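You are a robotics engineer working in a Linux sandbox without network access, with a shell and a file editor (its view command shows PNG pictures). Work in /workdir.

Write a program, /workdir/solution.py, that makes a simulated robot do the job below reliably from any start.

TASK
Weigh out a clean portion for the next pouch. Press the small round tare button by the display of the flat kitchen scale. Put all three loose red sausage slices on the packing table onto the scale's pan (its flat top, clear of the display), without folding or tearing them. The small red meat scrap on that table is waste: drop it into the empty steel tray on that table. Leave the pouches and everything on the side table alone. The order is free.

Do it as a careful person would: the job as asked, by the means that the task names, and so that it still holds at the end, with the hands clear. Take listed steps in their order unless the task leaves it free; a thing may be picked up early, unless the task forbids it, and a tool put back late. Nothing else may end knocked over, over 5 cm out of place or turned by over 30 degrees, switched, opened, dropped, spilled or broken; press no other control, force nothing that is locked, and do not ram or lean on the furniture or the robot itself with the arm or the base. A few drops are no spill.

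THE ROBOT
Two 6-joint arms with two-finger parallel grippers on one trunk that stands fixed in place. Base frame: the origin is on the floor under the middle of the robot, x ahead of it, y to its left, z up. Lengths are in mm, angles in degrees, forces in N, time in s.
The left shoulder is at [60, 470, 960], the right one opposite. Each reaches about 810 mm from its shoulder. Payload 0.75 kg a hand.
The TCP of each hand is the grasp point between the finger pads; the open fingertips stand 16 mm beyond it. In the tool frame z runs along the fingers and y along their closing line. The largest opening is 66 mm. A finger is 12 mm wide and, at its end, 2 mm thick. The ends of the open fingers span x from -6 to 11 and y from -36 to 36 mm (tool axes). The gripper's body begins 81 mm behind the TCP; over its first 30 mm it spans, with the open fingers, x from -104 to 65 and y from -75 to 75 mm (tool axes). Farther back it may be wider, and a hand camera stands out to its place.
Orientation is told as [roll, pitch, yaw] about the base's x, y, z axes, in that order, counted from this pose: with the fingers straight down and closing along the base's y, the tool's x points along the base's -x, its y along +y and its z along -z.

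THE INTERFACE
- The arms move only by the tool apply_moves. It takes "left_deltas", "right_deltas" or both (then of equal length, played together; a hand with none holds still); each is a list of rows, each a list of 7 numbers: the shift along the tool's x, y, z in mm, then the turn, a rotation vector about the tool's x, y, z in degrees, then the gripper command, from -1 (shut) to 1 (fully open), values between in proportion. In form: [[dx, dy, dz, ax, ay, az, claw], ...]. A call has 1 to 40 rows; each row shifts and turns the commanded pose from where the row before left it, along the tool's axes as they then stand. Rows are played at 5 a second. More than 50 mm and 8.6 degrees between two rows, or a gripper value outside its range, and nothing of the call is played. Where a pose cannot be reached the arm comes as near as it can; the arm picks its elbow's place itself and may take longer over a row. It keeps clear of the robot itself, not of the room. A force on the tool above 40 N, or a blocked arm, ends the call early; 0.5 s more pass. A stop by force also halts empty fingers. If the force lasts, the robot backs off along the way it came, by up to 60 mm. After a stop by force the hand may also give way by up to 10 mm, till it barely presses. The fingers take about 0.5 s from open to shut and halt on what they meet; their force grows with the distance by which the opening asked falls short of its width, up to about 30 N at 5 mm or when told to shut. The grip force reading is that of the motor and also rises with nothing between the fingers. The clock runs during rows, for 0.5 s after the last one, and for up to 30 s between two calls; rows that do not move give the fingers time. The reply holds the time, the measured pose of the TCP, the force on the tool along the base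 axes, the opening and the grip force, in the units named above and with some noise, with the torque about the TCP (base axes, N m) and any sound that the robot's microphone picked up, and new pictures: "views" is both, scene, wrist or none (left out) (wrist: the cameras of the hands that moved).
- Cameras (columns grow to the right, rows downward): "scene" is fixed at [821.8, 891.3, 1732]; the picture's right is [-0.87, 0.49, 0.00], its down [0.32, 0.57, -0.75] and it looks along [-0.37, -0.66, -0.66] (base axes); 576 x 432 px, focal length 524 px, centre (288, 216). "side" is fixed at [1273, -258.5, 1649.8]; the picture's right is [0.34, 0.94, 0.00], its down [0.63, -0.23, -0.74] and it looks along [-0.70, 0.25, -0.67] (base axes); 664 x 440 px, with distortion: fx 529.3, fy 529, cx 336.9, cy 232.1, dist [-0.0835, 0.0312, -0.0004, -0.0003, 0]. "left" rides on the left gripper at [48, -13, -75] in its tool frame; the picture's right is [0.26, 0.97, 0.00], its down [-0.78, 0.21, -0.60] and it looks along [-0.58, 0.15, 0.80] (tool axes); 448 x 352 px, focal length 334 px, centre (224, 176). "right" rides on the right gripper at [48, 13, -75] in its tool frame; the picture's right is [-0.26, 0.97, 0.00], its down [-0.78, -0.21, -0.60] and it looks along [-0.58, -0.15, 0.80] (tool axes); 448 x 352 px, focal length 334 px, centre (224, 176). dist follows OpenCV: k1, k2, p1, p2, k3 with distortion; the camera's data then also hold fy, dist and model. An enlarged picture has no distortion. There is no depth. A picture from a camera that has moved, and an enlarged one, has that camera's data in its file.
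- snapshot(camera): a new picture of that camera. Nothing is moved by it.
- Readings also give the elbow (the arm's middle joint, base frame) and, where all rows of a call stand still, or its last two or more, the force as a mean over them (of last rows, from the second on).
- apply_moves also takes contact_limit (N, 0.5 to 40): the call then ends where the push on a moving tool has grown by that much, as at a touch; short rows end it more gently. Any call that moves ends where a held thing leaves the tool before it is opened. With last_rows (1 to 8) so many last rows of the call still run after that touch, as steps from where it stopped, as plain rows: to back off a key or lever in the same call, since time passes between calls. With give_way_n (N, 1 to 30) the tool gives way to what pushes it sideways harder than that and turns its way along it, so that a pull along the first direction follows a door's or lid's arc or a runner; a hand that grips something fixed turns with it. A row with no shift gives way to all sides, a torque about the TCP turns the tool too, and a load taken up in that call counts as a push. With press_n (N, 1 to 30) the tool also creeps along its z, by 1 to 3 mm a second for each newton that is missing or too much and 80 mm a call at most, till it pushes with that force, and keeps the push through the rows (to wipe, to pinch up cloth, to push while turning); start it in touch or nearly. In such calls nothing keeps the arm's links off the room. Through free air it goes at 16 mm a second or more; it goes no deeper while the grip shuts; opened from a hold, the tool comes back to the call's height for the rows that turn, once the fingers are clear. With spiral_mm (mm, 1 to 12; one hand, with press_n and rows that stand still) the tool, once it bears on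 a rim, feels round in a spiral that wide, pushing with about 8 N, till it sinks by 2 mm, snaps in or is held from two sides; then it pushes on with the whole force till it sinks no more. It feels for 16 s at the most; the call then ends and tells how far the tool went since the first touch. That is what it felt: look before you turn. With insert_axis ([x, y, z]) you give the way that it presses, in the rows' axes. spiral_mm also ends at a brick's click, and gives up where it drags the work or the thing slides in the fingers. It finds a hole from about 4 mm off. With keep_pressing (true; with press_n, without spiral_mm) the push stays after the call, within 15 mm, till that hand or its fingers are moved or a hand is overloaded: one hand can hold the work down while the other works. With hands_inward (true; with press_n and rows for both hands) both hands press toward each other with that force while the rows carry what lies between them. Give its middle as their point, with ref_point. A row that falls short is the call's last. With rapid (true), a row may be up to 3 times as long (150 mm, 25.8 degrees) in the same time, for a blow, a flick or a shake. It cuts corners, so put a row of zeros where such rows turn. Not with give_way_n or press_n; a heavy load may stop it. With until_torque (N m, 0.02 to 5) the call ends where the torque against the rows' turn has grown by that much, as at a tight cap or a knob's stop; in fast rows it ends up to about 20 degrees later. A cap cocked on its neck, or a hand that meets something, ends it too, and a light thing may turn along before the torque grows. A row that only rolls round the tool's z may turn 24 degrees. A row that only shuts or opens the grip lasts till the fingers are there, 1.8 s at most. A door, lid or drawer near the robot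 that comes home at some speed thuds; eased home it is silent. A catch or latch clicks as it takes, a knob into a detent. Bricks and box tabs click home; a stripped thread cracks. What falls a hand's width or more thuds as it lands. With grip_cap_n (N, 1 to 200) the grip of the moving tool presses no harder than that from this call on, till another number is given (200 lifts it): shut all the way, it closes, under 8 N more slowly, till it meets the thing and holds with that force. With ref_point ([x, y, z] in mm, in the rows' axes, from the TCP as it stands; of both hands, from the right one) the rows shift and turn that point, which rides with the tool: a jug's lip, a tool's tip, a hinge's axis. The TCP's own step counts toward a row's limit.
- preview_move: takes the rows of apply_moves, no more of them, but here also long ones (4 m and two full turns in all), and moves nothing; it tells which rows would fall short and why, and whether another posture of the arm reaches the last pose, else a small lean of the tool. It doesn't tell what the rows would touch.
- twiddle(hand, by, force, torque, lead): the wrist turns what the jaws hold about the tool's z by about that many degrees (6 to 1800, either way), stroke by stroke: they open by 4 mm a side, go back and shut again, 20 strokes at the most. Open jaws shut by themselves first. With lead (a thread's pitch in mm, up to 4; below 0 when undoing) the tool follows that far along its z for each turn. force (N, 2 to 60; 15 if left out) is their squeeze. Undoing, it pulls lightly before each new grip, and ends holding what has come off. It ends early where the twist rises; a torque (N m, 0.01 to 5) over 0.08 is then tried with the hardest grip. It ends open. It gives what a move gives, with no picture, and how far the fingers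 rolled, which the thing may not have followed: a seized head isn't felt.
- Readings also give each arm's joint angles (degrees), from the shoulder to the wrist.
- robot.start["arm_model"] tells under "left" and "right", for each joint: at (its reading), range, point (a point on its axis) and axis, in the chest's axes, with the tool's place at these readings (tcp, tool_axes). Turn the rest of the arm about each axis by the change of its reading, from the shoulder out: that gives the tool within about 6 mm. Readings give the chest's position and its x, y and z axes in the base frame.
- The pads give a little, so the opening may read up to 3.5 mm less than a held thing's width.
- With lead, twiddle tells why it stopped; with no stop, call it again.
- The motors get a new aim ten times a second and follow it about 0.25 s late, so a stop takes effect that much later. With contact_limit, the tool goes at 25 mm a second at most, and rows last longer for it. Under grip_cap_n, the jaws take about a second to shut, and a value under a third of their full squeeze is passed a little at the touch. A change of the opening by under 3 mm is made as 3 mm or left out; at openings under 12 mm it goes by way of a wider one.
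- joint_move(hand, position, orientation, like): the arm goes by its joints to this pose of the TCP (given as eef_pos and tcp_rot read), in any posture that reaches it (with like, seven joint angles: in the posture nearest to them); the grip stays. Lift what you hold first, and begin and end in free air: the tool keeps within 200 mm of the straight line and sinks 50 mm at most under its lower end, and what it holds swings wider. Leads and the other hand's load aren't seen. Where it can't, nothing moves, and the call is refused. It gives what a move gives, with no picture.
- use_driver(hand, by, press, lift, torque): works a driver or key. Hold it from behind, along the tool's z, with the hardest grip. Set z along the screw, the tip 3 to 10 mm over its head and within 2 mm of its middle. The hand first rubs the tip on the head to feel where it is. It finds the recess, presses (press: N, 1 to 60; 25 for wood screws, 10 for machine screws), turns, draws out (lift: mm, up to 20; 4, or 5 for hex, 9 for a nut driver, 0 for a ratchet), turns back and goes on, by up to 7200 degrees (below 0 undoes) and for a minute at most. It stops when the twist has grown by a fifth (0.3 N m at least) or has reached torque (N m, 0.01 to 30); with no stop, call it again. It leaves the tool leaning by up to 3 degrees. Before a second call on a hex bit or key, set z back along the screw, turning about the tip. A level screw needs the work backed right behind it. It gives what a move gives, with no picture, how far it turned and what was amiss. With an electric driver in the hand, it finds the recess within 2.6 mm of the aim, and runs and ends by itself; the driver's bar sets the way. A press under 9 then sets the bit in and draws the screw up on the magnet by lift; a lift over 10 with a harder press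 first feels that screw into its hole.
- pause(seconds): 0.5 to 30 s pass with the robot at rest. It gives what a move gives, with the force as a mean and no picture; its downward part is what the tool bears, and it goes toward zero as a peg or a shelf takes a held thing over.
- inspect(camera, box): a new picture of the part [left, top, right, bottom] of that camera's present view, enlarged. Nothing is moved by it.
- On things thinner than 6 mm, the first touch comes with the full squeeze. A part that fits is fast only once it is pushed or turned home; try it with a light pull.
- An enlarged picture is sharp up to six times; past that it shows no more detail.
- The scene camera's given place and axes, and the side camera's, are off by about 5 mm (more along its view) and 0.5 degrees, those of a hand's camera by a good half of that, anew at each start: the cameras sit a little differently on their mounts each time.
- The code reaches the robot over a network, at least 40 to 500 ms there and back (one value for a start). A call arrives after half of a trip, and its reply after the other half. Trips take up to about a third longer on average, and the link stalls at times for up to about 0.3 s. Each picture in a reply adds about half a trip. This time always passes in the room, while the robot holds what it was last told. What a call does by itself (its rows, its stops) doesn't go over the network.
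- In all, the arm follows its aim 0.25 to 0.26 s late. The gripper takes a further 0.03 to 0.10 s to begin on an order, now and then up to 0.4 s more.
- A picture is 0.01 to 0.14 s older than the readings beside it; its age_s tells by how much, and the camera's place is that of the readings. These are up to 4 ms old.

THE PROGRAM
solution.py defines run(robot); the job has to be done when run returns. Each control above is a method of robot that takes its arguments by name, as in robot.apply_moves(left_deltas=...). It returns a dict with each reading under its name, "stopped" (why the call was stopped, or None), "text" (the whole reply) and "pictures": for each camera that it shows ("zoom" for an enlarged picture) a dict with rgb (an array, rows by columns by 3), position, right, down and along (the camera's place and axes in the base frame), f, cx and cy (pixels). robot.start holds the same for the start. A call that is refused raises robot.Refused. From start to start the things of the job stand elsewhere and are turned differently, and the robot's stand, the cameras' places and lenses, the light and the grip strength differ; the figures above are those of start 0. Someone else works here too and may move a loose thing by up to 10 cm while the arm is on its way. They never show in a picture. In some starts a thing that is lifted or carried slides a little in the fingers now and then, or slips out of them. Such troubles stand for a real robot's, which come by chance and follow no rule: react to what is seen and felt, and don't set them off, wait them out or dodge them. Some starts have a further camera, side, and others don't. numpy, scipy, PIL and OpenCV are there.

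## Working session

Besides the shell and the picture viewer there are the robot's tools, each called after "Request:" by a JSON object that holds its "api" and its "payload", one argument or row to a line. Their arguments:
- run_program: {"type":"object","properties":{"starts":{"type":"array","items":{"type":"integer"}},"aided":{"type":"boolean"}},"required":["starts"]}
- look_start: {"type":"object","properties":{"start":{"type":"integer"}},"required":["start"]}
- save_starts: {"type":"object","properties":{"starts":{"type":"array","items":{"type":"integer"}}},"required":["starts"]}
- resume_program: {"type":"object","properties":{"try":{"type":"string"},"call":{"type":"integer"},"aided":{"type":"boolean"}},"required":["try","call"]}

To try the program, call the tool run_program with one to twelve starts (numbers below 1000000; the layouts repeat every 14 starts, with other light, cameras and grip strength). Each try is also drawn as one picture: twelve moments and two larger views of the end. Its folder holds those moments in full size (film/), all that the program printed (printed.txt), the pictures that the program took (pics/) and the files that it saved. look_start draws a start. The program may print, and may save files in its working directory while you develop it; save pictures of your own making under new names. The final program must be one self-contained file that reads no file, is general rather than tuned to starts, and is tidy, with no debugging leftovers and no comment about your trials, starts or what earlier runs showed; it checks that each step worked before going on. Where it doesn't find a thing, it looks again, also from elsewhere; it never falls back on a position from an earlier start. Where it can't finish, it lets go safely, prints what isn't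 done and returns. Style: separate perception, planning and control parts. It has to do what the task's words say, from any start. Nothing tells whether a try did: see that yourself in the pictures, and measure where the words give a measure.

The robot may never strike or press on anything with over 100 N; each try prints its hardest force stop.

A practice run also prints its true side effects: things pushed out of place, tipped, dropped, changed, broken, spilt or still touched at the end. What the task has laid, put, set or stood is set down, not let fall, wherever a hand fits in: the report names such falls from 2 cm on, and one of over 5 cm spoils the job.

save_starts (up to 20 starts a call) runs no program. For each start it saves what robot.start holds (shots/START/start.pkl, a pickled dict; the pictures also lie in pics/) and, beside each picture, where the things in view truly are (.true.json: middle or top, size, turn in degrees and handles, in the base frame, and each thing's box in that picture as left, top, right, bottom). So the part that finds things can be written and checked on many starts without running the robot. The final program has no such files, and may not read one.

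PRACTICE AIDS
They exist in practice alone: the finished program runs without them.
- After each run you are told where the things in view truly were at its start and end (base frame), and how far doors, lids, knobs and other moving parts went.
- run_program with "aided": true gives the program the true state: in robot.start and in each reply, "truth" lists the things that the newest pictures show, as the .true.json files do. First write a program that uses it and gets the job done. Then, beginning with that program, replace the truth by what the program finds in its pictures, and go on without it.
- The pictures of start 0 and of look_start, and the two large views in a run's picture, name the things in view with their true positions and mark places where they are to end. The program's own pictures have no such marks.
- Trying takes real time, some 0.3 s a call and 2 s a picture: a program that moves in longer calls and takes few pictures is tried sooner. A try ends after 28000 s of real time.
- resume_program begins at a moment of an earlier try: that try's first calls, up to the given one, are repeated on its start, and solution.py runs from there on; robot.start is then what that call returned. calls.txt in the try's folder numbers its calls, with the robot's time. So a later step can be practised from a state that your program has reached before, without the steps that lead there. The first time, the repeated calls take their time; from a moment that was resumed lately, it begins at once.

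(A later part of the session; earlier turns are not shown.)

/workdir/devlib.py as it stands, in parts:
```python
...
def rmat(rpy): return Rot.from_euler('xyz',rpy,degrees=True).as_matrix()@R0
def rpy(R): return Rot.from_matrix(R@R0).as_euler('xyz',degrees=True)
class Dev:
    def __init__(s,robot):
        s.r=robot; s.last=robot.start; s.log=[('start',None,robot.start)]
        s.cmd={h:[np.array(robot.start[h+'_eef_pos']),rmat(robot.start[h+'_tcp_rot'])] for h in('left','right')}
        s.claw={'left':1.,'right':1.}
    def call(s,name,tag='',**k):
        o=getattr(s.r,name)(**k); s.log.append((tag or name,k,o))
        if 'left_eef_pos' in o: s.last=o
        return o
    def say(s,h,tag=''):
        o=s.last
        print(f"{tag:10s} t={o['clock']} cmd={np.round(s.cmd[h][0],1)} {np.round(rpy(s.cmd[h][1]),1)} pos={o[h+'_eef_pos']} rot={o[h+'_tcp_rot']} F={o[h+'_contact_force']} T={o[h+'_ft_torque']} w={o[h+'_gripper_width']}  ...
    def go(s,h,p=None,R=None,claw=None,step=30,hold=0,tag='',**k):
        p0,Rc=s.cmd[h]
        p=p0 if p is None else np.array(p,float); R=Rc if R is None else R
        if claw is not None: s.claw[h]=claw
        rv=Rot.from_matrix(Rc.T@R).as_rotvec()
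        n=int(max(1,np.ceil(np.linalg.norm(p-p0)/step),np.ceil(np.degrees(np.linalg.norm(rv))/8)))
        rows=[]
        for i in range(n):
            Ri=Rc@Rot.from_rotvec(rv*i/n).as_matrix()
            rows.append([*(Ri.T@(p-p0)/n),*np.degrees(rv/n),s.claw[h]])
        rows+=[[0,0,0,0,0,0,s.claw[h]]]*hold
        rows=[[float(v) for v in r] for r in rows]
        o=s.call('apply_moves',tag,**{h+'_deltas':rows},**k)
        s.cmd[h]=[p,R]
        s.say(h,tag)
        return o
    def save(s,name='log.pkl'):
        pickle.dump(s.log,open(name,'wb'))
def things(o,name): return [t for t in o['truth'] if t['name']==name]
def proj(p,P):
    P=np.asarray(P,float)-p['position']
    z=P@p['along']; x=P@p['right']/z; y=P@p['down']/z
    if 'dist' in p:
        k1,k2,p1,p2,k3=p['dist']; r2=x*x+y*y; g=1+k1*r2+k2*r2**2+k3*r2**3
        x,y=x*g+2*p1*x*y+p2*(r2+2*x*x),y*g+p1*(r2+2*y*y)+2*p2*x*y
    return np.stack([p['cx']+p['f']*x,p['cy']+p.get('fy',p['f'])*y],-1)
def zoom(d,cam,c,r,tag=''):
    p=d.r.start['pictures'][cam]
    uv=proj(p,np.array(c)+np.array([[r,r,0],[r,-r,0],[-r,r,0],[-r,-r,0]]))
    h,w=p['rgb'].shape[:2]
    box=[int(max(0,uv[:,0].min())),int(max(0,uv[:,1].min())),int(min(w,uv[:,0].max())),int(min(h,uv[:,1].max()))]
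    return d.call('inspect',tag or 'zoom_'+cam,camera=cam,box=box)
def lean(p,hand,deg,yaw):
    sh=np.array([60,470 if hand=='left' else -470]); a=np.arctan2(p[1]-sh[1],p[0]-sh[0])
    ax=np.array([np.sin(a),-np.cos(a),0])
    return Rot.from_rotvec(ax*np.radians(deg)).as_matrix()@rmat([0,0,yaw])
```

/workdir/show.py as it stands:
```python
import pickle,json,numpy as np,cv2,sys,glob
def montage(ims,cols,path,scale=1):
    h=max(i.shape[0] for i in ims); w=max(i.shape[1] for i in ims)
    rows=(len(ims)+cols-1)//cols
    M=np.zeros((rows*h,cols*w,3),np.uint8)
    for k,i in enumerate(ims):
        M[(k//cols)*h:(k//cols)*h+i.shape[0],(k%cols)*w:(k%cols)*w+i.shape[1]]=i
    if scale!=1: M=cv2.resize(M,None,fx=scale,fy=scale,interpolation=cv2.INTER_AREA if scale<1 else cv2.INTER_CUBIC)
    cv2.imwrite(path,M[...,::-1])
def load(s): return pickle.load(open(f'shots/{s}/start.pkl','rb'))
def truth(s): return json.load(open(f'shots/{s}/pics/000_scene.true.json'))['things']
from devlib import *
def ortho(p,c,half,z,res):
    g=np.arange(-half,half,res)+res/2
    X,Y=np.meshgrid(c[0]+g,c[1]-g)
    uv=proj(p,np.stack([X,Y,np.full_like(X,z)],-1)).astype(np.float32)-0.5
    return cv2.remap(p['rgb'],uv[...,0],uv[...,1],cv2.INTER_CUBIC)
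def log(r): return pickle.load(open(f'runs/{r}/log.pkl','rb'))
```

View /workdir/v/a.png

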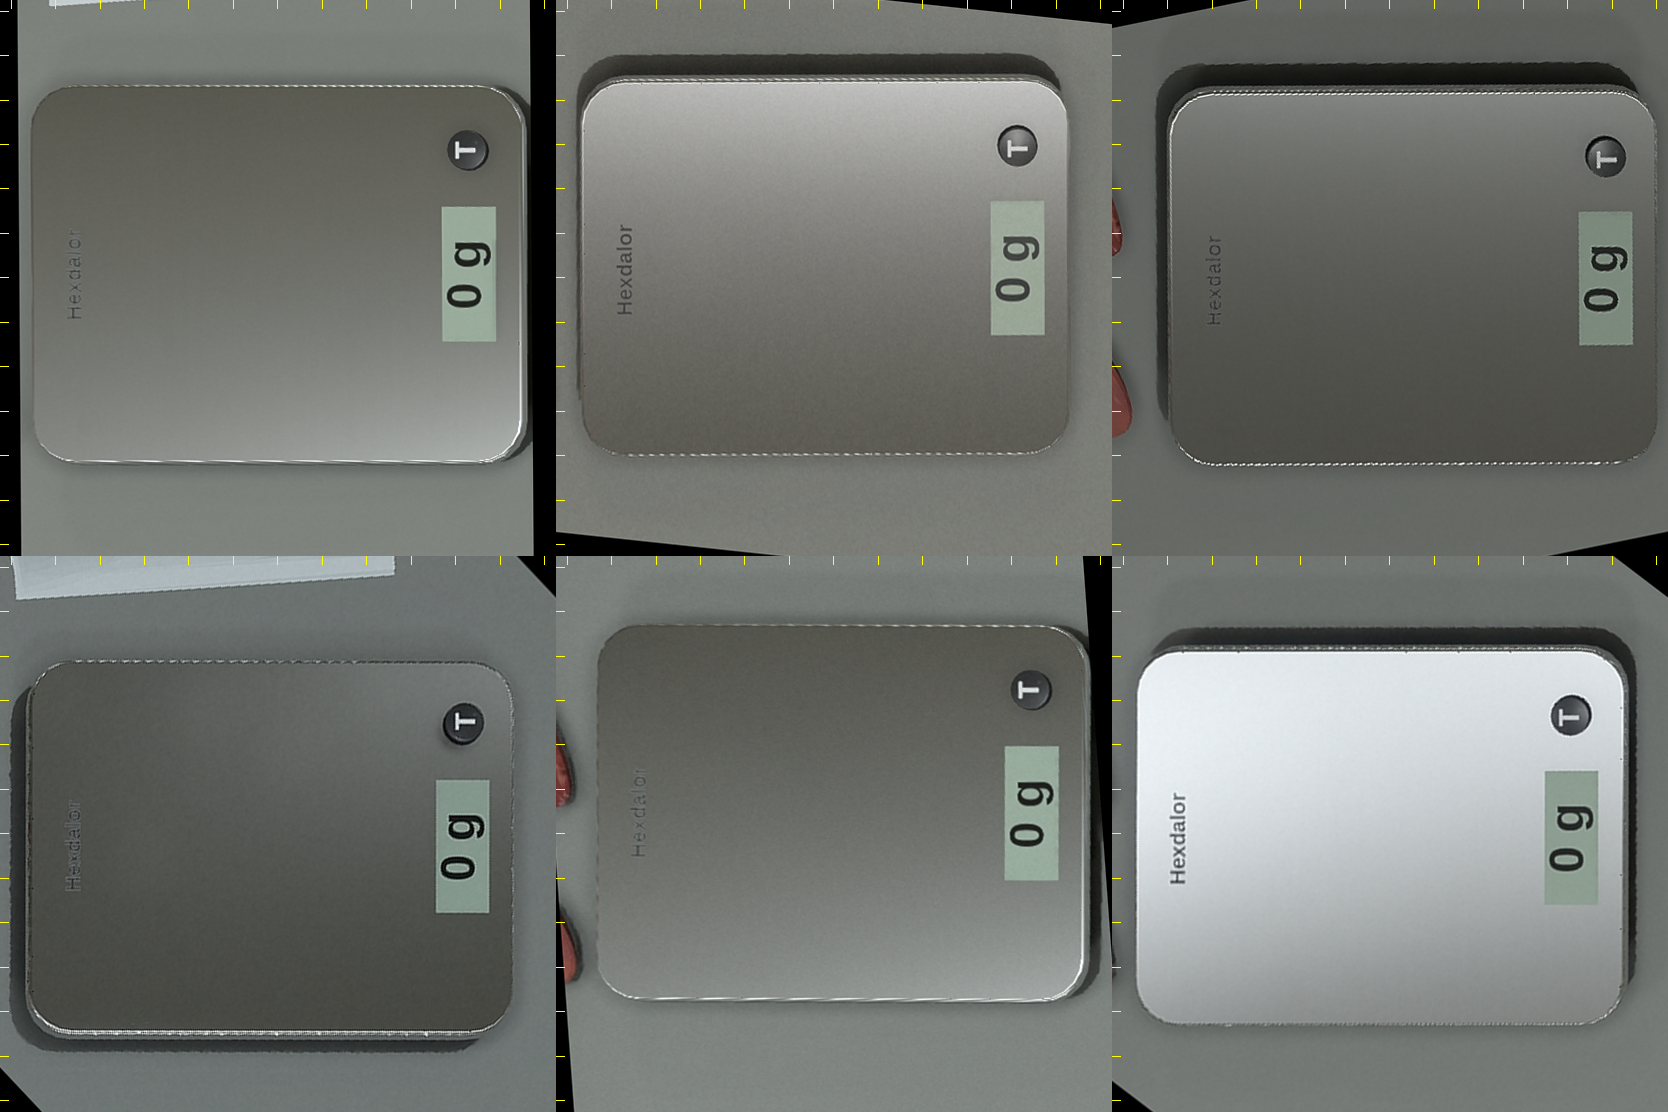

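```bash
cd /workdir; cat > fit1.py <<'E'
from show import *
from scipy.optimize import least_squares
from scipy.ndimage import map_coordinates
def rrect(a,b,r,step):
    P=[];N=[]
    for sx,sy,L,ax in((1,0,b-r,0),(-1,0,b-r,0),(0,1,a-r,1),(0,-1,a-r,1)):
        for t in np.arange(-L+step/2,L,step):
            P.append((sx*a,t) if ax==0 else (t,sy*b)); N.append((sx,sy))
    if r>0:
      for sx in(1,-1):
        for sy in(1,-1):
            for t in np.linspace(.2,1.37,4):
                n=(sx*np.cos(t),sy*np.sin(t)); P.append((sx*(a-r)+r*n[0],sy*(b-r)+r*n[1])); N.append(n)
    return np.array(P,float),np.array(N,float)
def model():
    P1,N1=rrect(109.3,84.3,20,5); P2,N2=rrect(12,30,0,2.5); P2+=[86,0]
    t=np.arange(16)*np.pi/8; N3=np.c_[np.cos(t),np.sin(t)]; P3=N3*9+[86,55]
    z=np.r_[np.zeros(len(P1)+len(P2)),np.ones(16)*1.5]
    return np.c_[np.vstack([P1,P2,P3]),z],np.c_[np.vstack([N1,N2,N3]),z*0],np.r_[np.zeros(len(P1)),np.ones(len(P2)),2*np.ones(16)]
def moved(p,x):
    q=dict(p); R=Rot.from_rotvec(np.radians(x[3:6])).as_matrix()
    for k in('right','down','along'): q[k]=R@p[k]
    q['position']=p['position']+x[:3]; return q
def display(p,c):
    im=ortho(p,c,200,c[2],1).astype(np.float32); im=cv2.GaussianBlur(im,(0,0),1)
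    g=(im[...,1]-(im[...,0]+im[...,2])/2)/(im.mean(2)+20)
    g0=np.median(g[im.mean(2)>50])
    m=((g-g0>.05)&(im.mean(2)>70)).astype(np.uint8); m=cv2.morphologyEx(m,cv2.MORPH_CLOSE,np.ones((7,7)))
    for ct in cv2.findContours(m,cv2.RETR_EXTERNAL,cv2.CHAIN_APPROX_NONE)[0]:
        (x,y),(w,h),a=cv2.minAreaRect(ct)
        if 45<max(w,h)<80 and 15<min(w,h)<36:
            B=cv2.boxPoints(((x,y),(w,h),a))+.5
            return np.c_[c[0]-200+B[:,0],c[1]+200-B[:,1],np.full(4,c[2])]
def fit(p,c,dbg=None):
    D=display(p,c)
    if D is None: return None
    T=np.array([[74,-30,0],[74,30,0],[98,30,0],[98,-30,0]])+c
    D=np.array([D[np.argmin(np.linalg.norm((D-D.mean(0))-(t-T.mean(0)),axis=1))] for t in T])
    uv=proj(p,D)
    piv=lambda x:x
    def pri(x):
        R=Rot.from_rotvec(np.radians(x[3:])).as_matrix(); a=np.array([0,0,-75.])
        return np.r_[(x[:3]+R@a-a)/5,x[3:]/3]
    x=least_squares(lambda x:np.r_[(proj(moved(p,x),T)-uv).ravel()/2,pri(x)],np.zeros(6)).x
    P,N,K=model(); P=P+c
    im=cv2.GaussianBlur(p['rgb'].astype(np.float32),(0,0),.8)
    lum=np.log(im.mean(2)+10); gr=(im[...,1]-(im[...,0]+im[...,2])/2)/(im.mean(2)+20)
    dark=cv2.dilate(cv2.morphologyEx((im.mean(2)<42).astype(np.uint8),cv2.MORPH_OPEN,np.ones((21,21))),np.ones((9,9)))
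    for rng in(14,9,6,4,3,2.5):
        q=moved(p,x); u=proj(q,P); t=proj(q,P+np.cross(N,[0,0,1]))-u; n=np.c_[-t[:,1],t[:,0]]; n/=np.linalg.norm(n,axis=1)[:,None]
        n*=np.sign(((proj(q,P+N)-u)*n).sum(1))[:,None]
        s=np.arange(-rng,rng+.01,.25); S=u[:,None]+n[:,None]*s[None,:,None]-.5
        def samp(I,o): return map_coordinates(I,[S[...,1]+o*n[:,1,None],S[...,0]+o*n[:,0,None]],order=1,mode='nearest')
        dl=samp(lum,.7)-samp(lum,-.7); dg=samp(gr,.7)-samp(gr,-.7)
        E=np.where(K[:,None]==0,abs(dl),np.where(K[:,None]==1,-dg*4,dl))*np.exp(-.5*(s/rng)**2)
        j=E.argmax(1); ok=(E.max(1)>.025)&(u[:,0]>3)&(u[:,1]>3)&(u[:,0]<445)&(u[:,1]<349)&(samp(dark,0).max(1)==0)
        tgt=u+n*s[j][:,None]
        f=lambda x:np.r_[(((proj(moved(p,x),P)-tgt)*n).sum(1))[ok],pri(x)*.5]
        r=least_squares(f,x,loss='cauchy',f_scale=max(.7,rng/5)); x=r.x
    if dbg is not None:
        o=p['rgb'].copy()
        for a,k in zip(proj(moved(p,x),P),ok): cv2.circle(o,(int(a[0]),int(a[1])),1,(0,255,0) if k else (255,0,0),-1)
        dbg.append(o)
    return x,np.median(abs(r.fun[:-6])),ok.sum()
if __name__=='__main__':
  np.set_printoptions(suppress=True,precision=1,linewidth=200); out=[]
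  for s in (0,1,3,4):
    L=log(f'004_start{s}'); dbg=[]
    c=np.array(things(L[0][2],'kitchen scale pan')[0]['top'])+[18,0,0]
    for t,k,o in L[3:]:
        p=o['pictures']['left']; r=fit(p,c,dbg)
        if r is None: print('none'); continue
        x=r[0]; R=Rot.from_rotvec(np.radians(x[3:])).as_matrix(); Rt=rmat(o['left_tcp_rot'])
        tip=np.array(o['left_eef_pos'])+Rt[:,2]*16; e=p['position']+x[:3]+R@(tip-p['position'])-tip
        print(s,np.array(o['left_eef_pos']),np.array(o['left_tcp_rot']),'tip err',e,'rot base',x[3:],'tool',Rt.T@x[3:],'res %.2f'%r[1],r[2])
        out.append((s,o['left_joint angles'],o['left_eef_pos'],o['left_tcp_rot'],e,x[3:],r[1]))
    montage(dbg,5,f'v/f{s}.png',.8)
  pickle.dump(out,open('fit1.pkl','wb'))
E
python3 fit1.py
```

```text
0 [ 377.7  271.3 1055.6] [ 1.1  0.1 -0.1] tip err [1.5 6.4 1. ] rot base [-0.8  3.2 -1.3] tool [0.9 3.2 1.3] res 0.48 184
0 [415.2 251.4 995.2] [ 1.4  0.5 -0.1] tip err [ 0.1  3.7 -0.8] rot base [-0.1  2.9 -0.8] tool [0.  2.9 0.9] res 0.49 190
0 [418.1 202.1 996.6] [ 1.2  0.1 -0.1] tip err [1.7 4.9 1.7] rot base [-0.1  3.7 -1.1] tool [0.1 3.7 1.2] res 0.50 205
0 [381.4 200.2 985.2] [2.3 1.2 0. ] tip err [1.1 3.8 2.1] rot base [ 0.4  3.6 -0.8] tool [-0.4  3.6  1. ] res 0.49 206
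0 [380.2 201.2 962.2] [1.6 0.4 0. ] tip err [1.2 6.3 4. ] rot base [-0.6  4.  -0.8] tool [0.6 4.  0.9] res 0.30 152
0 [378.3 202.5 990.1] [2.6 1.5 0.1] tip err [1.4 3.1 1.5] rot base [ 0.6  3.6 -0.8] tool [-0.6  3.5  0.9] res 0.40 207
0 [ 420.7  338.1 1009.9] [  0.1   1.8 -49.9] tip err [ 1.4 -0.9 -5.7] rot base [-1.5  1.9 -0.2] tool [2.4 0.1 0.2] res 0.27 204
0 [419.7 340.5 979.4] [  0.7   0.7 -49.9] tip err [ 1.6 -2.3 -7.6] rot base [-1.5  1.4  0.1] tool [ 2.  -0.3 -0.1] res 0.27 197
0 [477.9 380.9 998.5] [  0.1   1.  -79.9] tip err [-2.9 -5.4 -0.7] rot base [-0.2  1.   0.1] tool [ 1.  0. -0.] res 0.30 155
0 [ 419.3  151.4 1012.7] [ 1.1 -0.8 35.1] tip err [ 1.5  5.5 -1.4] rot base [-0.3  3.2 -0.8] tool [-1.5  2.8  0.9] res 0.30 186
0 [419.3 151.1 977. ] [ 0.8 -0.9 35. ] tip err [ 1.   4.8 -3. ] rot base [-0.1  3.  -0.5] tool [-1.6  2.5  0.6] res 0.47 183
0 [497.  260.7 974.6] [ 1.   0.3 -9.9] tip err [-4.1  3.4 -3.4] rot base [-0.3  1.3 -0.8] tool [0.5 1.2 0.8] res 0.27 147
0 [498.8 261.2 950.5] [ 0.9 -0.1 -9.9] tip err [-4.1  3.6 -3.1] rot base [-0.2  1.5 -0.6] tool [0.5 1.4 0.7] res 0.48 147
0 [579.7 279.4 979.7] [  1.3 -22.4 -20.3] tip err [ 0.7  3.2 -9.5] rot base [-0.4 -0.2 -0.6] tool [ 0.5 -0.3  0.4] res 0.30 114
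0 [599.8 279.9 950. ] [  1.2 -24.5 -20.3] tip err [ 2.1  2.2 -6.6] rot base [0.7 0.7 0.5] tool [-0.6  0.9 -0.2] res 0.46 103
0 [599.7 280.5 973.8] [  1.2 -23.3 -20.3] tip err [-0.2  3.7 -9.1] rot base [-0.7 -0.9 -0.4] tool [ 0.5 -1.1  0.2] res 0.45 119
0 [ 402.6  250.1 1031.3] [10.9 13.9  1.6] tip err [ 5.4 -5.   9.9] rot base [ 1.6  5.3 -0.1] tool [-1.7  5.2  0.7] res 0.25 145
0 [ 332.3  249.  1010. ] [-4.3 -6.9  0.3] tip err [-0.4  4.2  1.5] rot base [ 0.1  3.2 -0.6] tool [-0.   3.2  0.3] res 0.32 203
1 [ 376.3  320.3 1056.9] [ 1.1 -0.1 -0.1] tip err [ 1.1 -3.4 14. ] rot base [-6.   5.2  1.6] tool [ 6.   5.2 -1.5] res 0.46 195
1 [416.3 302.6 997.2] [ 1.3  0.2 -0.1] tip err [ 0.5 -3.7  7.5] rot base [-5.3  4.2  2.4] tool [ 5.3  4.3 -2.3] res 0.51 189
1 [418.  251.4 995.4] [ 1.3 -0.2 -0.1] tip err [ 2.4 -2.8 11.9] rot base [-5.   5.8  2.4] tool [ 5.   5.9 -2.3] res 0.43 207
1 [383.5 250.4 988.2] [ 2.1  0.9 -0.1] tip err [ 1.7 -3.4 12.2] rot base [-4.9  5.8  2.9] tool [ 5.   5.9 -2.6] res 0.41 211
1 [382.2 251.  968. ] [ 1.4 -0.1 -0.1] tip err [ 1.8 -2.8  8.8] rot base [-5.2  5.3  3.2] tool [ 5.2  5.4 -3. ] res 0.34 177
none
1 [ 418.   389.8 1007.2] [ -0.1   2.  -50.2] tip err [  0.4 -10.4   2.8] rot base [-6.6  2.3  3. ] tool [ 6.1 -3.6 -2.8] res 0.26 218
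1 [420.4 390.1 981.7] [  1.1   0.4 -50.2] tip err [  1.4 -10.3   1.9] rot base [-6.5  2.2  3.4] tool [ 5.8 -3.5 -3.4] res 0.28 208
none
1 [ 419.3  201.8 1014.4] [ 1.1 -1.  34.9] tip err [1.8 1.7 8.7] rot base [-5.2  5.4  2. ] tool [ 1.1  7.5 -1.9] res 0.27 186
1 [421.1 201.  980.3] [ 0.7 -1.1 34.9] tip err [1.4 1.5 7.4] rot base [-4.9  5.3  2.6] tool [ 0.9  7.1 -2.5] res 0.29 189
1 [498.2 311.1 978.6] [ 1.2  0.2 -9.7] tip err [-2.4 -5.9  6.1] rot base [-5.2  2.8  2.8] tool [ 5.6  1.9 -2.8] res 0.48 159
1 [499.8 310.9 952.5] [ 1.2 -0.2 -9.8] tip err [-2.4 -5.2  6.1] rot base [-5.1  2.7  3.3] tool [ 5.5  1.9 -3.3] res 0.49 151
none
none
none
1 [ 403.7  298.5 1036.8] [ 8.7 14.1  1.1] tip err [ 1.4 -2.9 11.1] rot base [-5.7  5.   1.6] tool [5.8 5.1 0.6] res 0.46 179
1 [ 331.5  299.8 1011.8] [-3.6 -8.   0.2] tip err [-1.3 -3.8 12.4] rot base [-4.9  5.3  2.5] tool [ 4.4  5.1 -3.5] res 0.34 208
3 [ 378.7  271.2 1057.5] [ 1.2 -0.1  0.3] tip err [ 5.1  1.2 -3.5] rot base [-1.1  0.9  1.8] tool [ 1.1  0.9 -1.8] res 0.48 186
3 [416.9 250.8 997.5] [1.3 0.2 0.2] tip err [ 5.5  1.8 -2.8] rot base [-0.9  1.1  1.9] tool [ 0.9  1.1 -1.8] res 0.51 192
3 [419.5 202.5 995.9] [ 1.2 -0.2  0. ] tip err [7.8 1.2 1.3] rot base [-0.7  2.3  2. ] tool [ 0.7  2.4 -1.9] res 0.44 211
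3 [382.6 200.1 985.3] [2.3 1.1 0.1] tip err [7.2 1.1 0.8] rot base [-0.7  2.1  2.1] tool [ 0.7  2.2 -2. ] res 0.45 213
3 [381.9 200.8 963.4] [1.6 0.2 0. ] tip err [ 7.3  0.8 -0.5] rot base [-0.7  1.9  2.4] tool [ 0.7  1.9 -2.4] res 0.48 207
3 [381.  201.4 990.9] [2.5 1.3 0.1] tip err [ 7.3  0.2 -0. ] rot base [-0.6  1.9  2.2] tool [ 0.6  2.  -2.1] res 0.46 217
3 [ 423.   337.6 1010.4] [  0.2   1.7 -50. ] tip err [ 6.  -2.3 -3.1] rot base [-2.1  1.   1.9] tool [ 2.2 -0.9 -1.9] res 0.27 209
3 [420.8 339.7 979.2] [  0.7   0.9 -50. ] tip err [ 5.9 -7.2 -6.5] rot base [-1.7  0.4  2.7] tool [ 1.4 -1.1 -2.7] res 0.48 203
3 [ 478.1  379.3 1000.1] [  0.5   0.8 -79.9] tip err [  0.1 -11.2  -0.6] rot base [-0.7  0.1  2.7] tool [ 0.3 -0.6 -2.7] res 0.48 192
3 [ 421.1  152.1 1014.7] [ 0.9 -0.9 35. ] tip err [ 5.1  4.7 -3.1] rot base [-0.7  1.5  2.2] tool [-0.4  1.7 -2.1] res 0.27 191
3 [421.9 150.8 979.1] [ 0.6 -0.9 34.9] tip err [ 4.9  4.7 -3.5] rot base [-0.7  1.5  2.3] tool [-0.3  1.6 -2.3] res 0.27 192
3 [498.4 260.  977. ] [  1.1   0.  -10. ] tip err [ 1.6  1.2 -5.5] rot base [-1.1 -0.5  1.7] tool [ 1.  -0.7 -1.7] res 0.28 149
3 [500.2 260.  951.1] [  1.   -0.3 -10.1] tip err [ 2.7  1.4 -5.3] rot base [-1.  -0.4  1.9] tool [ 0.9 -0.5 -1.9] res 0.46 150
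3 [580.6 279.9 978.8] [  1.1 -22.8 -20.4] tip err [ 6.   2.3 -4.9] rot base [-2.8 -1.   1.1] tool [ 1.6 -1.9 -1.9] res 0.29 123
3 [599.3 279.8 952.2] [  1.2 -25.  -20.5] tip err [ 7.  -0.9 -1.3] rot base [-0.4  0.5  2.8] tool [-0.7  0.4 -2.8] res 0.44 107
3 [598.8 280.2 974.5] [  1.3 -23.5 -20.6] tip err [-0.   2.4 -6.4] rot base [-2.9 -5.   1. ] tool [ 0.5 -5.6 -1.4] res 0.31 86
3 [ 404.3  249.1 1032.5] [10.4 13.6  1.5] tip err [ 6.9  0.3 -2.3] rot base [0.1 1.5 1.7] tool [ 0.2  1.7 -1.4] res 0.31 172
3 [ 332.9  249.7 1010. ] [-4.4 -7.1  0.1] tip err [8.8 1.1 4. ] rot base [-1.1  2.6  2.2] tool [ 0.8  2.4 -2.5] res 0.28 204
4 [ 378.2  323.6 1057.8] [ 1.   0.6 -0.2] tip err [1.2 1.3 6.3] rot base [-1.9 -0.5 -0.7] tool [ 1.9 -0.5  0.7] res 0.49 200
4 [416.8 300.9 998.3] [ 1.   0.7 -0.1] tip err [-0.3 -1.   5.5] rot base [-1.4 -0.7 -0.4] tool [ 1.4 -0.7  0.4] res 0.47 197
4 [418.3 251.8 996.3] [ 1.   0.3 -0.1] tip err [ 1.  -2.5  8.8] rot base [-1.4  0.3 -0.3] tool [1.4 0.3 0.4] res 0.46 204
4 [381.  250.6 986.4] [ 1.7  1.3 -0.1] tip err [-0.3 -2.9  8.6] rot base [-1.5  0.2 -0.3] tool [1.4 0.2 0.3] res 0.31 202
4 [379.6 251.4 965. ] [ 1.1  0.4 -0.2] tip err [-0.2 -2.8  7.7] rot base [-1.6  0.  -0. ] tool [1.6 0.  0. ] res 0.30 198
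4 [378.4 252.4 993.5] [ 1.9  1.6 -0.1] tip err [ 0.2 -2.3  9. ] rot base [-1.8  0.2 -0.2] tool [1.8 0.2 0.2] res 0.27 203
4 [ 420.   389.2 1008.1] [ -0.3   1.7 -50. ] tip err [ 1.9 -2.4  2.3] rot base [-1.1 -1.5  0.4] tool [-0.4 -1.8 -0.4] res 0.28 199
4 [419.7 389.6 981.2] [  0.6   0.5 -50.1] tip err [ 1.7 -3.  -1.9] rot base [-1.4 -2.2  0.5] tool [-0.8 -2.4 -0.5] res 0.30 198
4 [475.6 430.1 995.6] [ -0.3   0.8 -80.1] tip err [ 1.2 -3.9  7.8] rot base [ 0.8 -2.1 -0. ] tool [-2.2  0.4  0. ] res 0.28 162
4 [ 419.   203.3 1014.6] [ 1.  -0.4 34.7] tip err [-0.1 -4.2  4.6] rot base [-1.9 -0.5  0. ] tool [ 1.8  0.6 -0. ] res 0.28 190
4 [421.  201.4 980.1] [ 0.7 -0.5 34.6] tip err [-0.5 -4.3  3.6] rot base [-1.8 -0.6  0.2] tool [ 1.9  0.5 -0.2] res 0.27 187
4 [499.1 309.5 975.3] [  0.8   0.4 -10. ] tip err [-3.1 -2.6  6.1] rot base [-0.5 -1.2  0.2] tool [ 0.3 -1.3 -0.2] res 0.30 157
4 [501.  309.  951.7] [  0.7   0.  -10. ] tip err [-3.4 -0.7  3.3] rot base [-0.8 -2.  -0.3] tool [ 0.4 -2.1  0.3] res 0.40 143
4 [581.2 328.8 980.2] [  2.9 -22.4 -20.5] tip err [-3.6  3.7  1.7] rot base [-2.1 -3.5 -1.1] tool [ 1.1 -4.1  0.6] res 0.41 125
4 [599.7 329.9 951.3] [  3.2 -24.6 -20.7] tip err [-1.   0.2  4.2] rot base [ 0.  -1.8 -0.2] tool [-0.5 -1.7  0.3] res 0.45 115
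4 [597.6 330.5 968.8] [  3.  -22.5 -20.6] tip err [-4.5  1.6  1.8] rot base [-1.1 -4.3 -0.3] tool [-0.3 -4.4  0.2] res 0.47 119
4 [ 404.4  297.9 1036.2] [ 8.1 14.2  1. ] tip err [-0.5 -1.4  5.3] rot base [-1.7 -0.6 -0.4] tool [ 1.6 -0.7  0.7] res 0.48 188
4 [ 331.7  299.5 1012.9] [-4.1 -7.3  0. ] tip err [-0.7 -4.1 10.8] rot base [-0.6  0.1 -0.5] tool [0.6 0.1 0.4] res 0.48 214
```

View /workdir/v/f1.png

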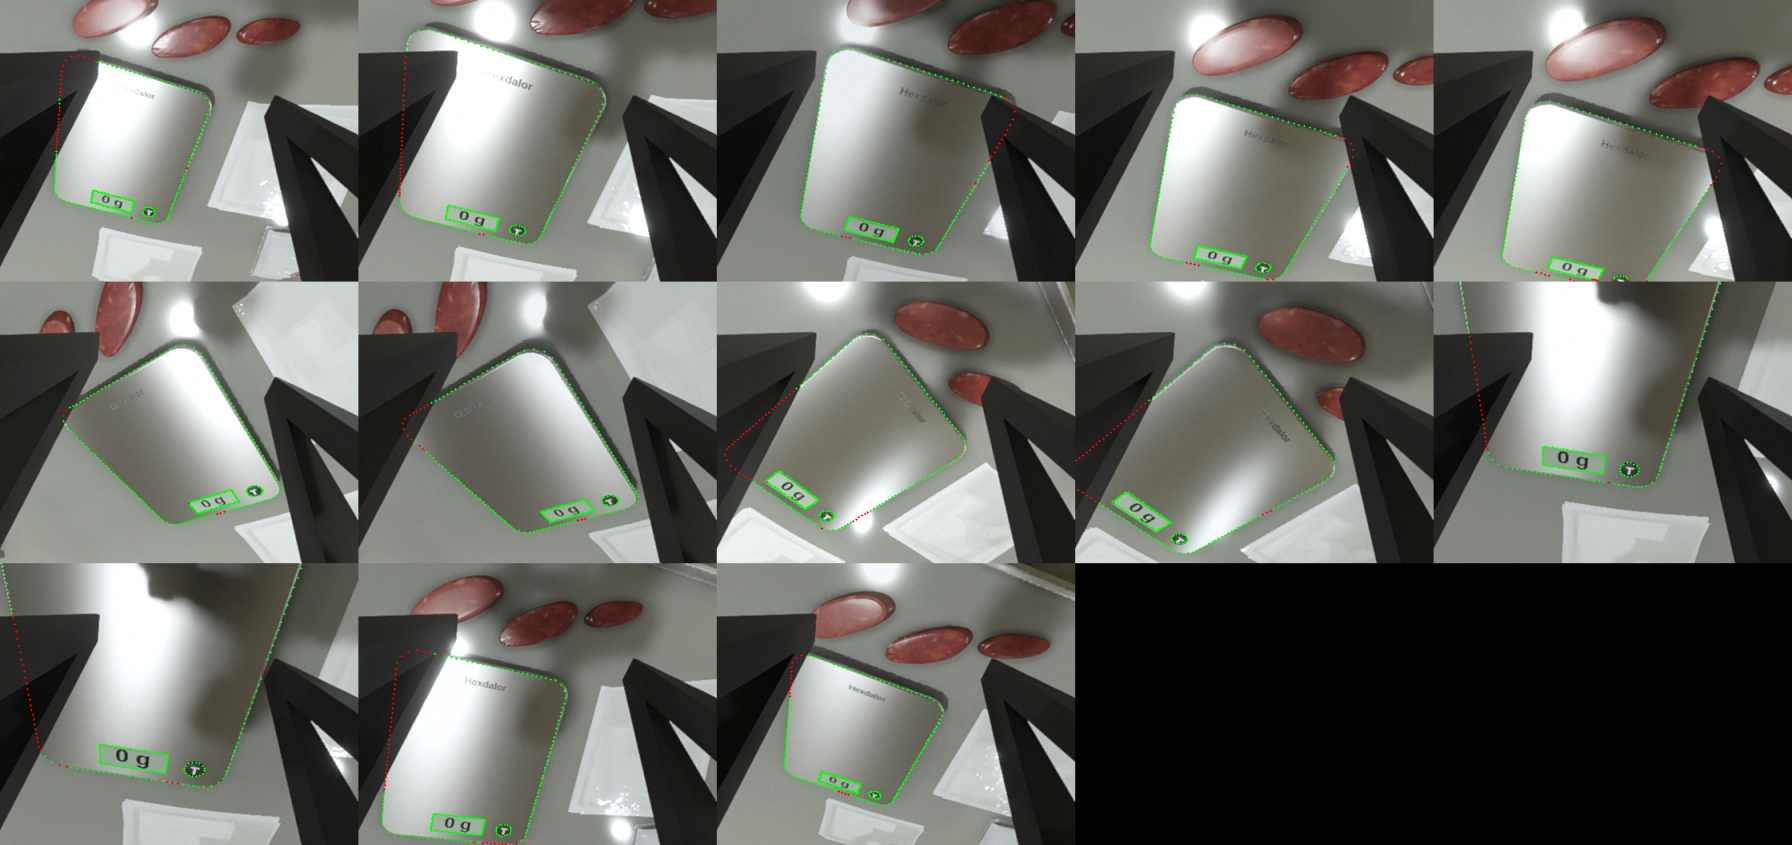

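```bash
cd /workdir; python3 - <<'E'
s=open('devlib.py').read()
s=s.replace("        print(f\"{tag:10s}","        out(f\"{tag:10s}").replace("{k:v for k,v in o.items() if 'sound' in k})","{k:v for k,v in o.items() if k not in s.r.start and k not in ('truth',) and 'allow' not in k and 'mean' not in k})")
s=s.replace("class Dev:","def out(*a):\n    with open('out.txt','a') as f: print(*a,file=f)\nclass Dev:")
open('devlib.py','w').write(s)
E
cat > exp3.py <<'E'
def run(robot):
    d=Dev(robot); h='left'
    cl=lambda w:w/33-1
    e=np.array([6,-3,-4.]); E=Rot.from_rotvec(np.radians([-1.8,.7,2])).as_matrix()
    R=E.T@rmat([-.7,-.7,-54]); p=np.array([389,270,0])-e
    d.go(h,[*p[:2],1000],R,claw=cl(52),tag='over')
    d.go(h,[*p[:2],940],views='wrist',tag='over')
    d.go(h,[*p[:2],900],views='wrist',tag='over')
    for z in np.arange(884,853,-3): d.go(h,[*p[:2],z],tag='down',views='wrist' if z in(878,866,854) else 'none')
    zoom(d,'scene',[389,270,860],60); zoom(d,'side',[389,270,860],60)
    d.go(h,[*p[:2],862],tag='ease')
    d.go(h,claw=-1,grip_cap_n=4,hold=6,views='wrist',tag='shut')
    zoom(d,'scene',[389,270,860],60); zoom(d,'side',[389,270,860],60)
    out(things(d.last,'loose sausage slice'))
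    d.go(h,[*p[:2],925],step=10,views='wrist',tag='lift')
    zoom(d,'scene',[389,270,890],60); zoom(d,'side',[389,270,890],60)
    out(things(d.last,'loose sausage slice'))
    d.go(h,[520,230,925],rmat([0,0,0]),step=15,views='wrist',tag='carry')
    out(things(d.last,'loose sausage slice'))
    for z in np.arange(900,875,-3): d.go(h,[520,230,z],tag='down')
    d.go(h,claw=cl(48),hold=3,views='wrist',tag='open')
    d.go(h,[520,230,980],step=15,views='both',tag='up')
    out(things(d.last,'loose sausage slice'))
    zoom(d,'scene',[560,230,868],100); zoom(d,'side',[560,230,868],100)
    # button
    b=np.array([631,285,871.]); R=lean(b,h,28,-18)
    t=b-[4,0,-4]-R[:,2]*16
    d.go(h,t+[0,0,80],R,claw=-1,views='wrist',tag='btn')
    d.go(h,t+[0,0,30],views='wrist',tag='btn')
    for z in np.arange(12,-20,-3): d.go(h,t+[0,0,z],tag='press',views='wrist' if z in(6,-9) else 'none'); out(things(d.last,'kitchen scale tare button'))
    zoom(d,'scene',b,50); zoom(d,'side',b,50)
    d.go(h,t+[0,0,80],views='both',tag='off')
    zoom(d,'scene',[560,230,868],100)
    d.save()
E
cat devlib.py exp3.py > solution.py
```

```text
(no output)
```

Request:
{"api": "run_program", "payload": {
  "starts": [3],
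  "aided": true
}}

```text
start 3: the program ran to its end; ended at 52 s after 54 calls; force stops 0; side effects: none; picture: runs/005_start3/film.png
truly, at the start (base frame, mm): kitchen scale tare button middle [631.0, 285.0, 869.0], slid to -0.0 (shut 0.0, open 2.0); loose sausage slice middle [388.0, 190.0, 855.0]; kitchen scale pan top [527.0, 230.0, 868.0], turned 90.0 degrees; loose sausage slice middle [389.0, 270.0, 854.0]; loose sausage slice middle [360.0, 340.0, 853.0]; sausage scrap middle [468.0, -301.0, 852.0], turned -178.0 degrees; steel tray middle [628.0, -223.0, 870.0], turned 94.0 degrees; slice of the part-filled pouch middle [400.0, -111.0, 861.0]; slice of the part-filled pouch middle [407.0, -104.0, 854.0]; slice of the part-filled pouch middle [426.0, -96.0, 862.0]; part-filled pouch middle [418.0, -68.0, 861.0]; slice of the part-filled pouch middle [428.0, -78.0, 854.0]; slice of the part-filled pouch middle [445.0, -75.0, 862.0]; slice of the part-filled pouch middle [451.0, -54.0, 854.0]; slice of the part-filled pouch middle [462.0, -51.0, 861.0]; sealed sausage pack middle [595.0, 795.0, 894.0], turned 4.0 degrees
truly, at the end (base frame, mm): kitchen scale tare button middle [631.0, 288.0, 869.0], slid to -0.0 (shut 0.0, open 2.0); loose sausage slice middle [388.0, 190.0, 855.0]; kitchen scale pan top [526.0, 236.0, 868.0], turned 89.0 degrees; loose sausage slice middle [387.0, 269.0, 854.0]; loose sausage slice middle [360.0, 340.0, 853.0]; sausage scrap middle [468.0, -301.0, 852.0], turned -178.0 degrees; steel tray middle [628.0, -223.0, 870.0], turned 94.0 degrees; kitchen scale middle [544.0, 235.0, 859.0], turned 89.0 degrees; spare pouch middle [786.0, 314.0, 851.0]; spare pouch middle [787.0, 312.0,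 851.0]; spare pouch middle [788.0, 317.0, 850.0]; lower pouch of the fan middle [512.0, 434.0, 851.0]; lower pouch of the fan middle [511.0, 435.0, 852.0]; lower pouch of the fan middle [508.0, 443.0, 851.0]; lower pouch of the fan middle [497.0, 449.0, 850.0]; top pouch of the fan middle [494.0, 452.0, 852.0]
truly, parts that move: kitchen scale tare button slides from 0 (shut) to 2 (open) mm: -0 at the start, -0 to 2 on the way, -0 at the end
```

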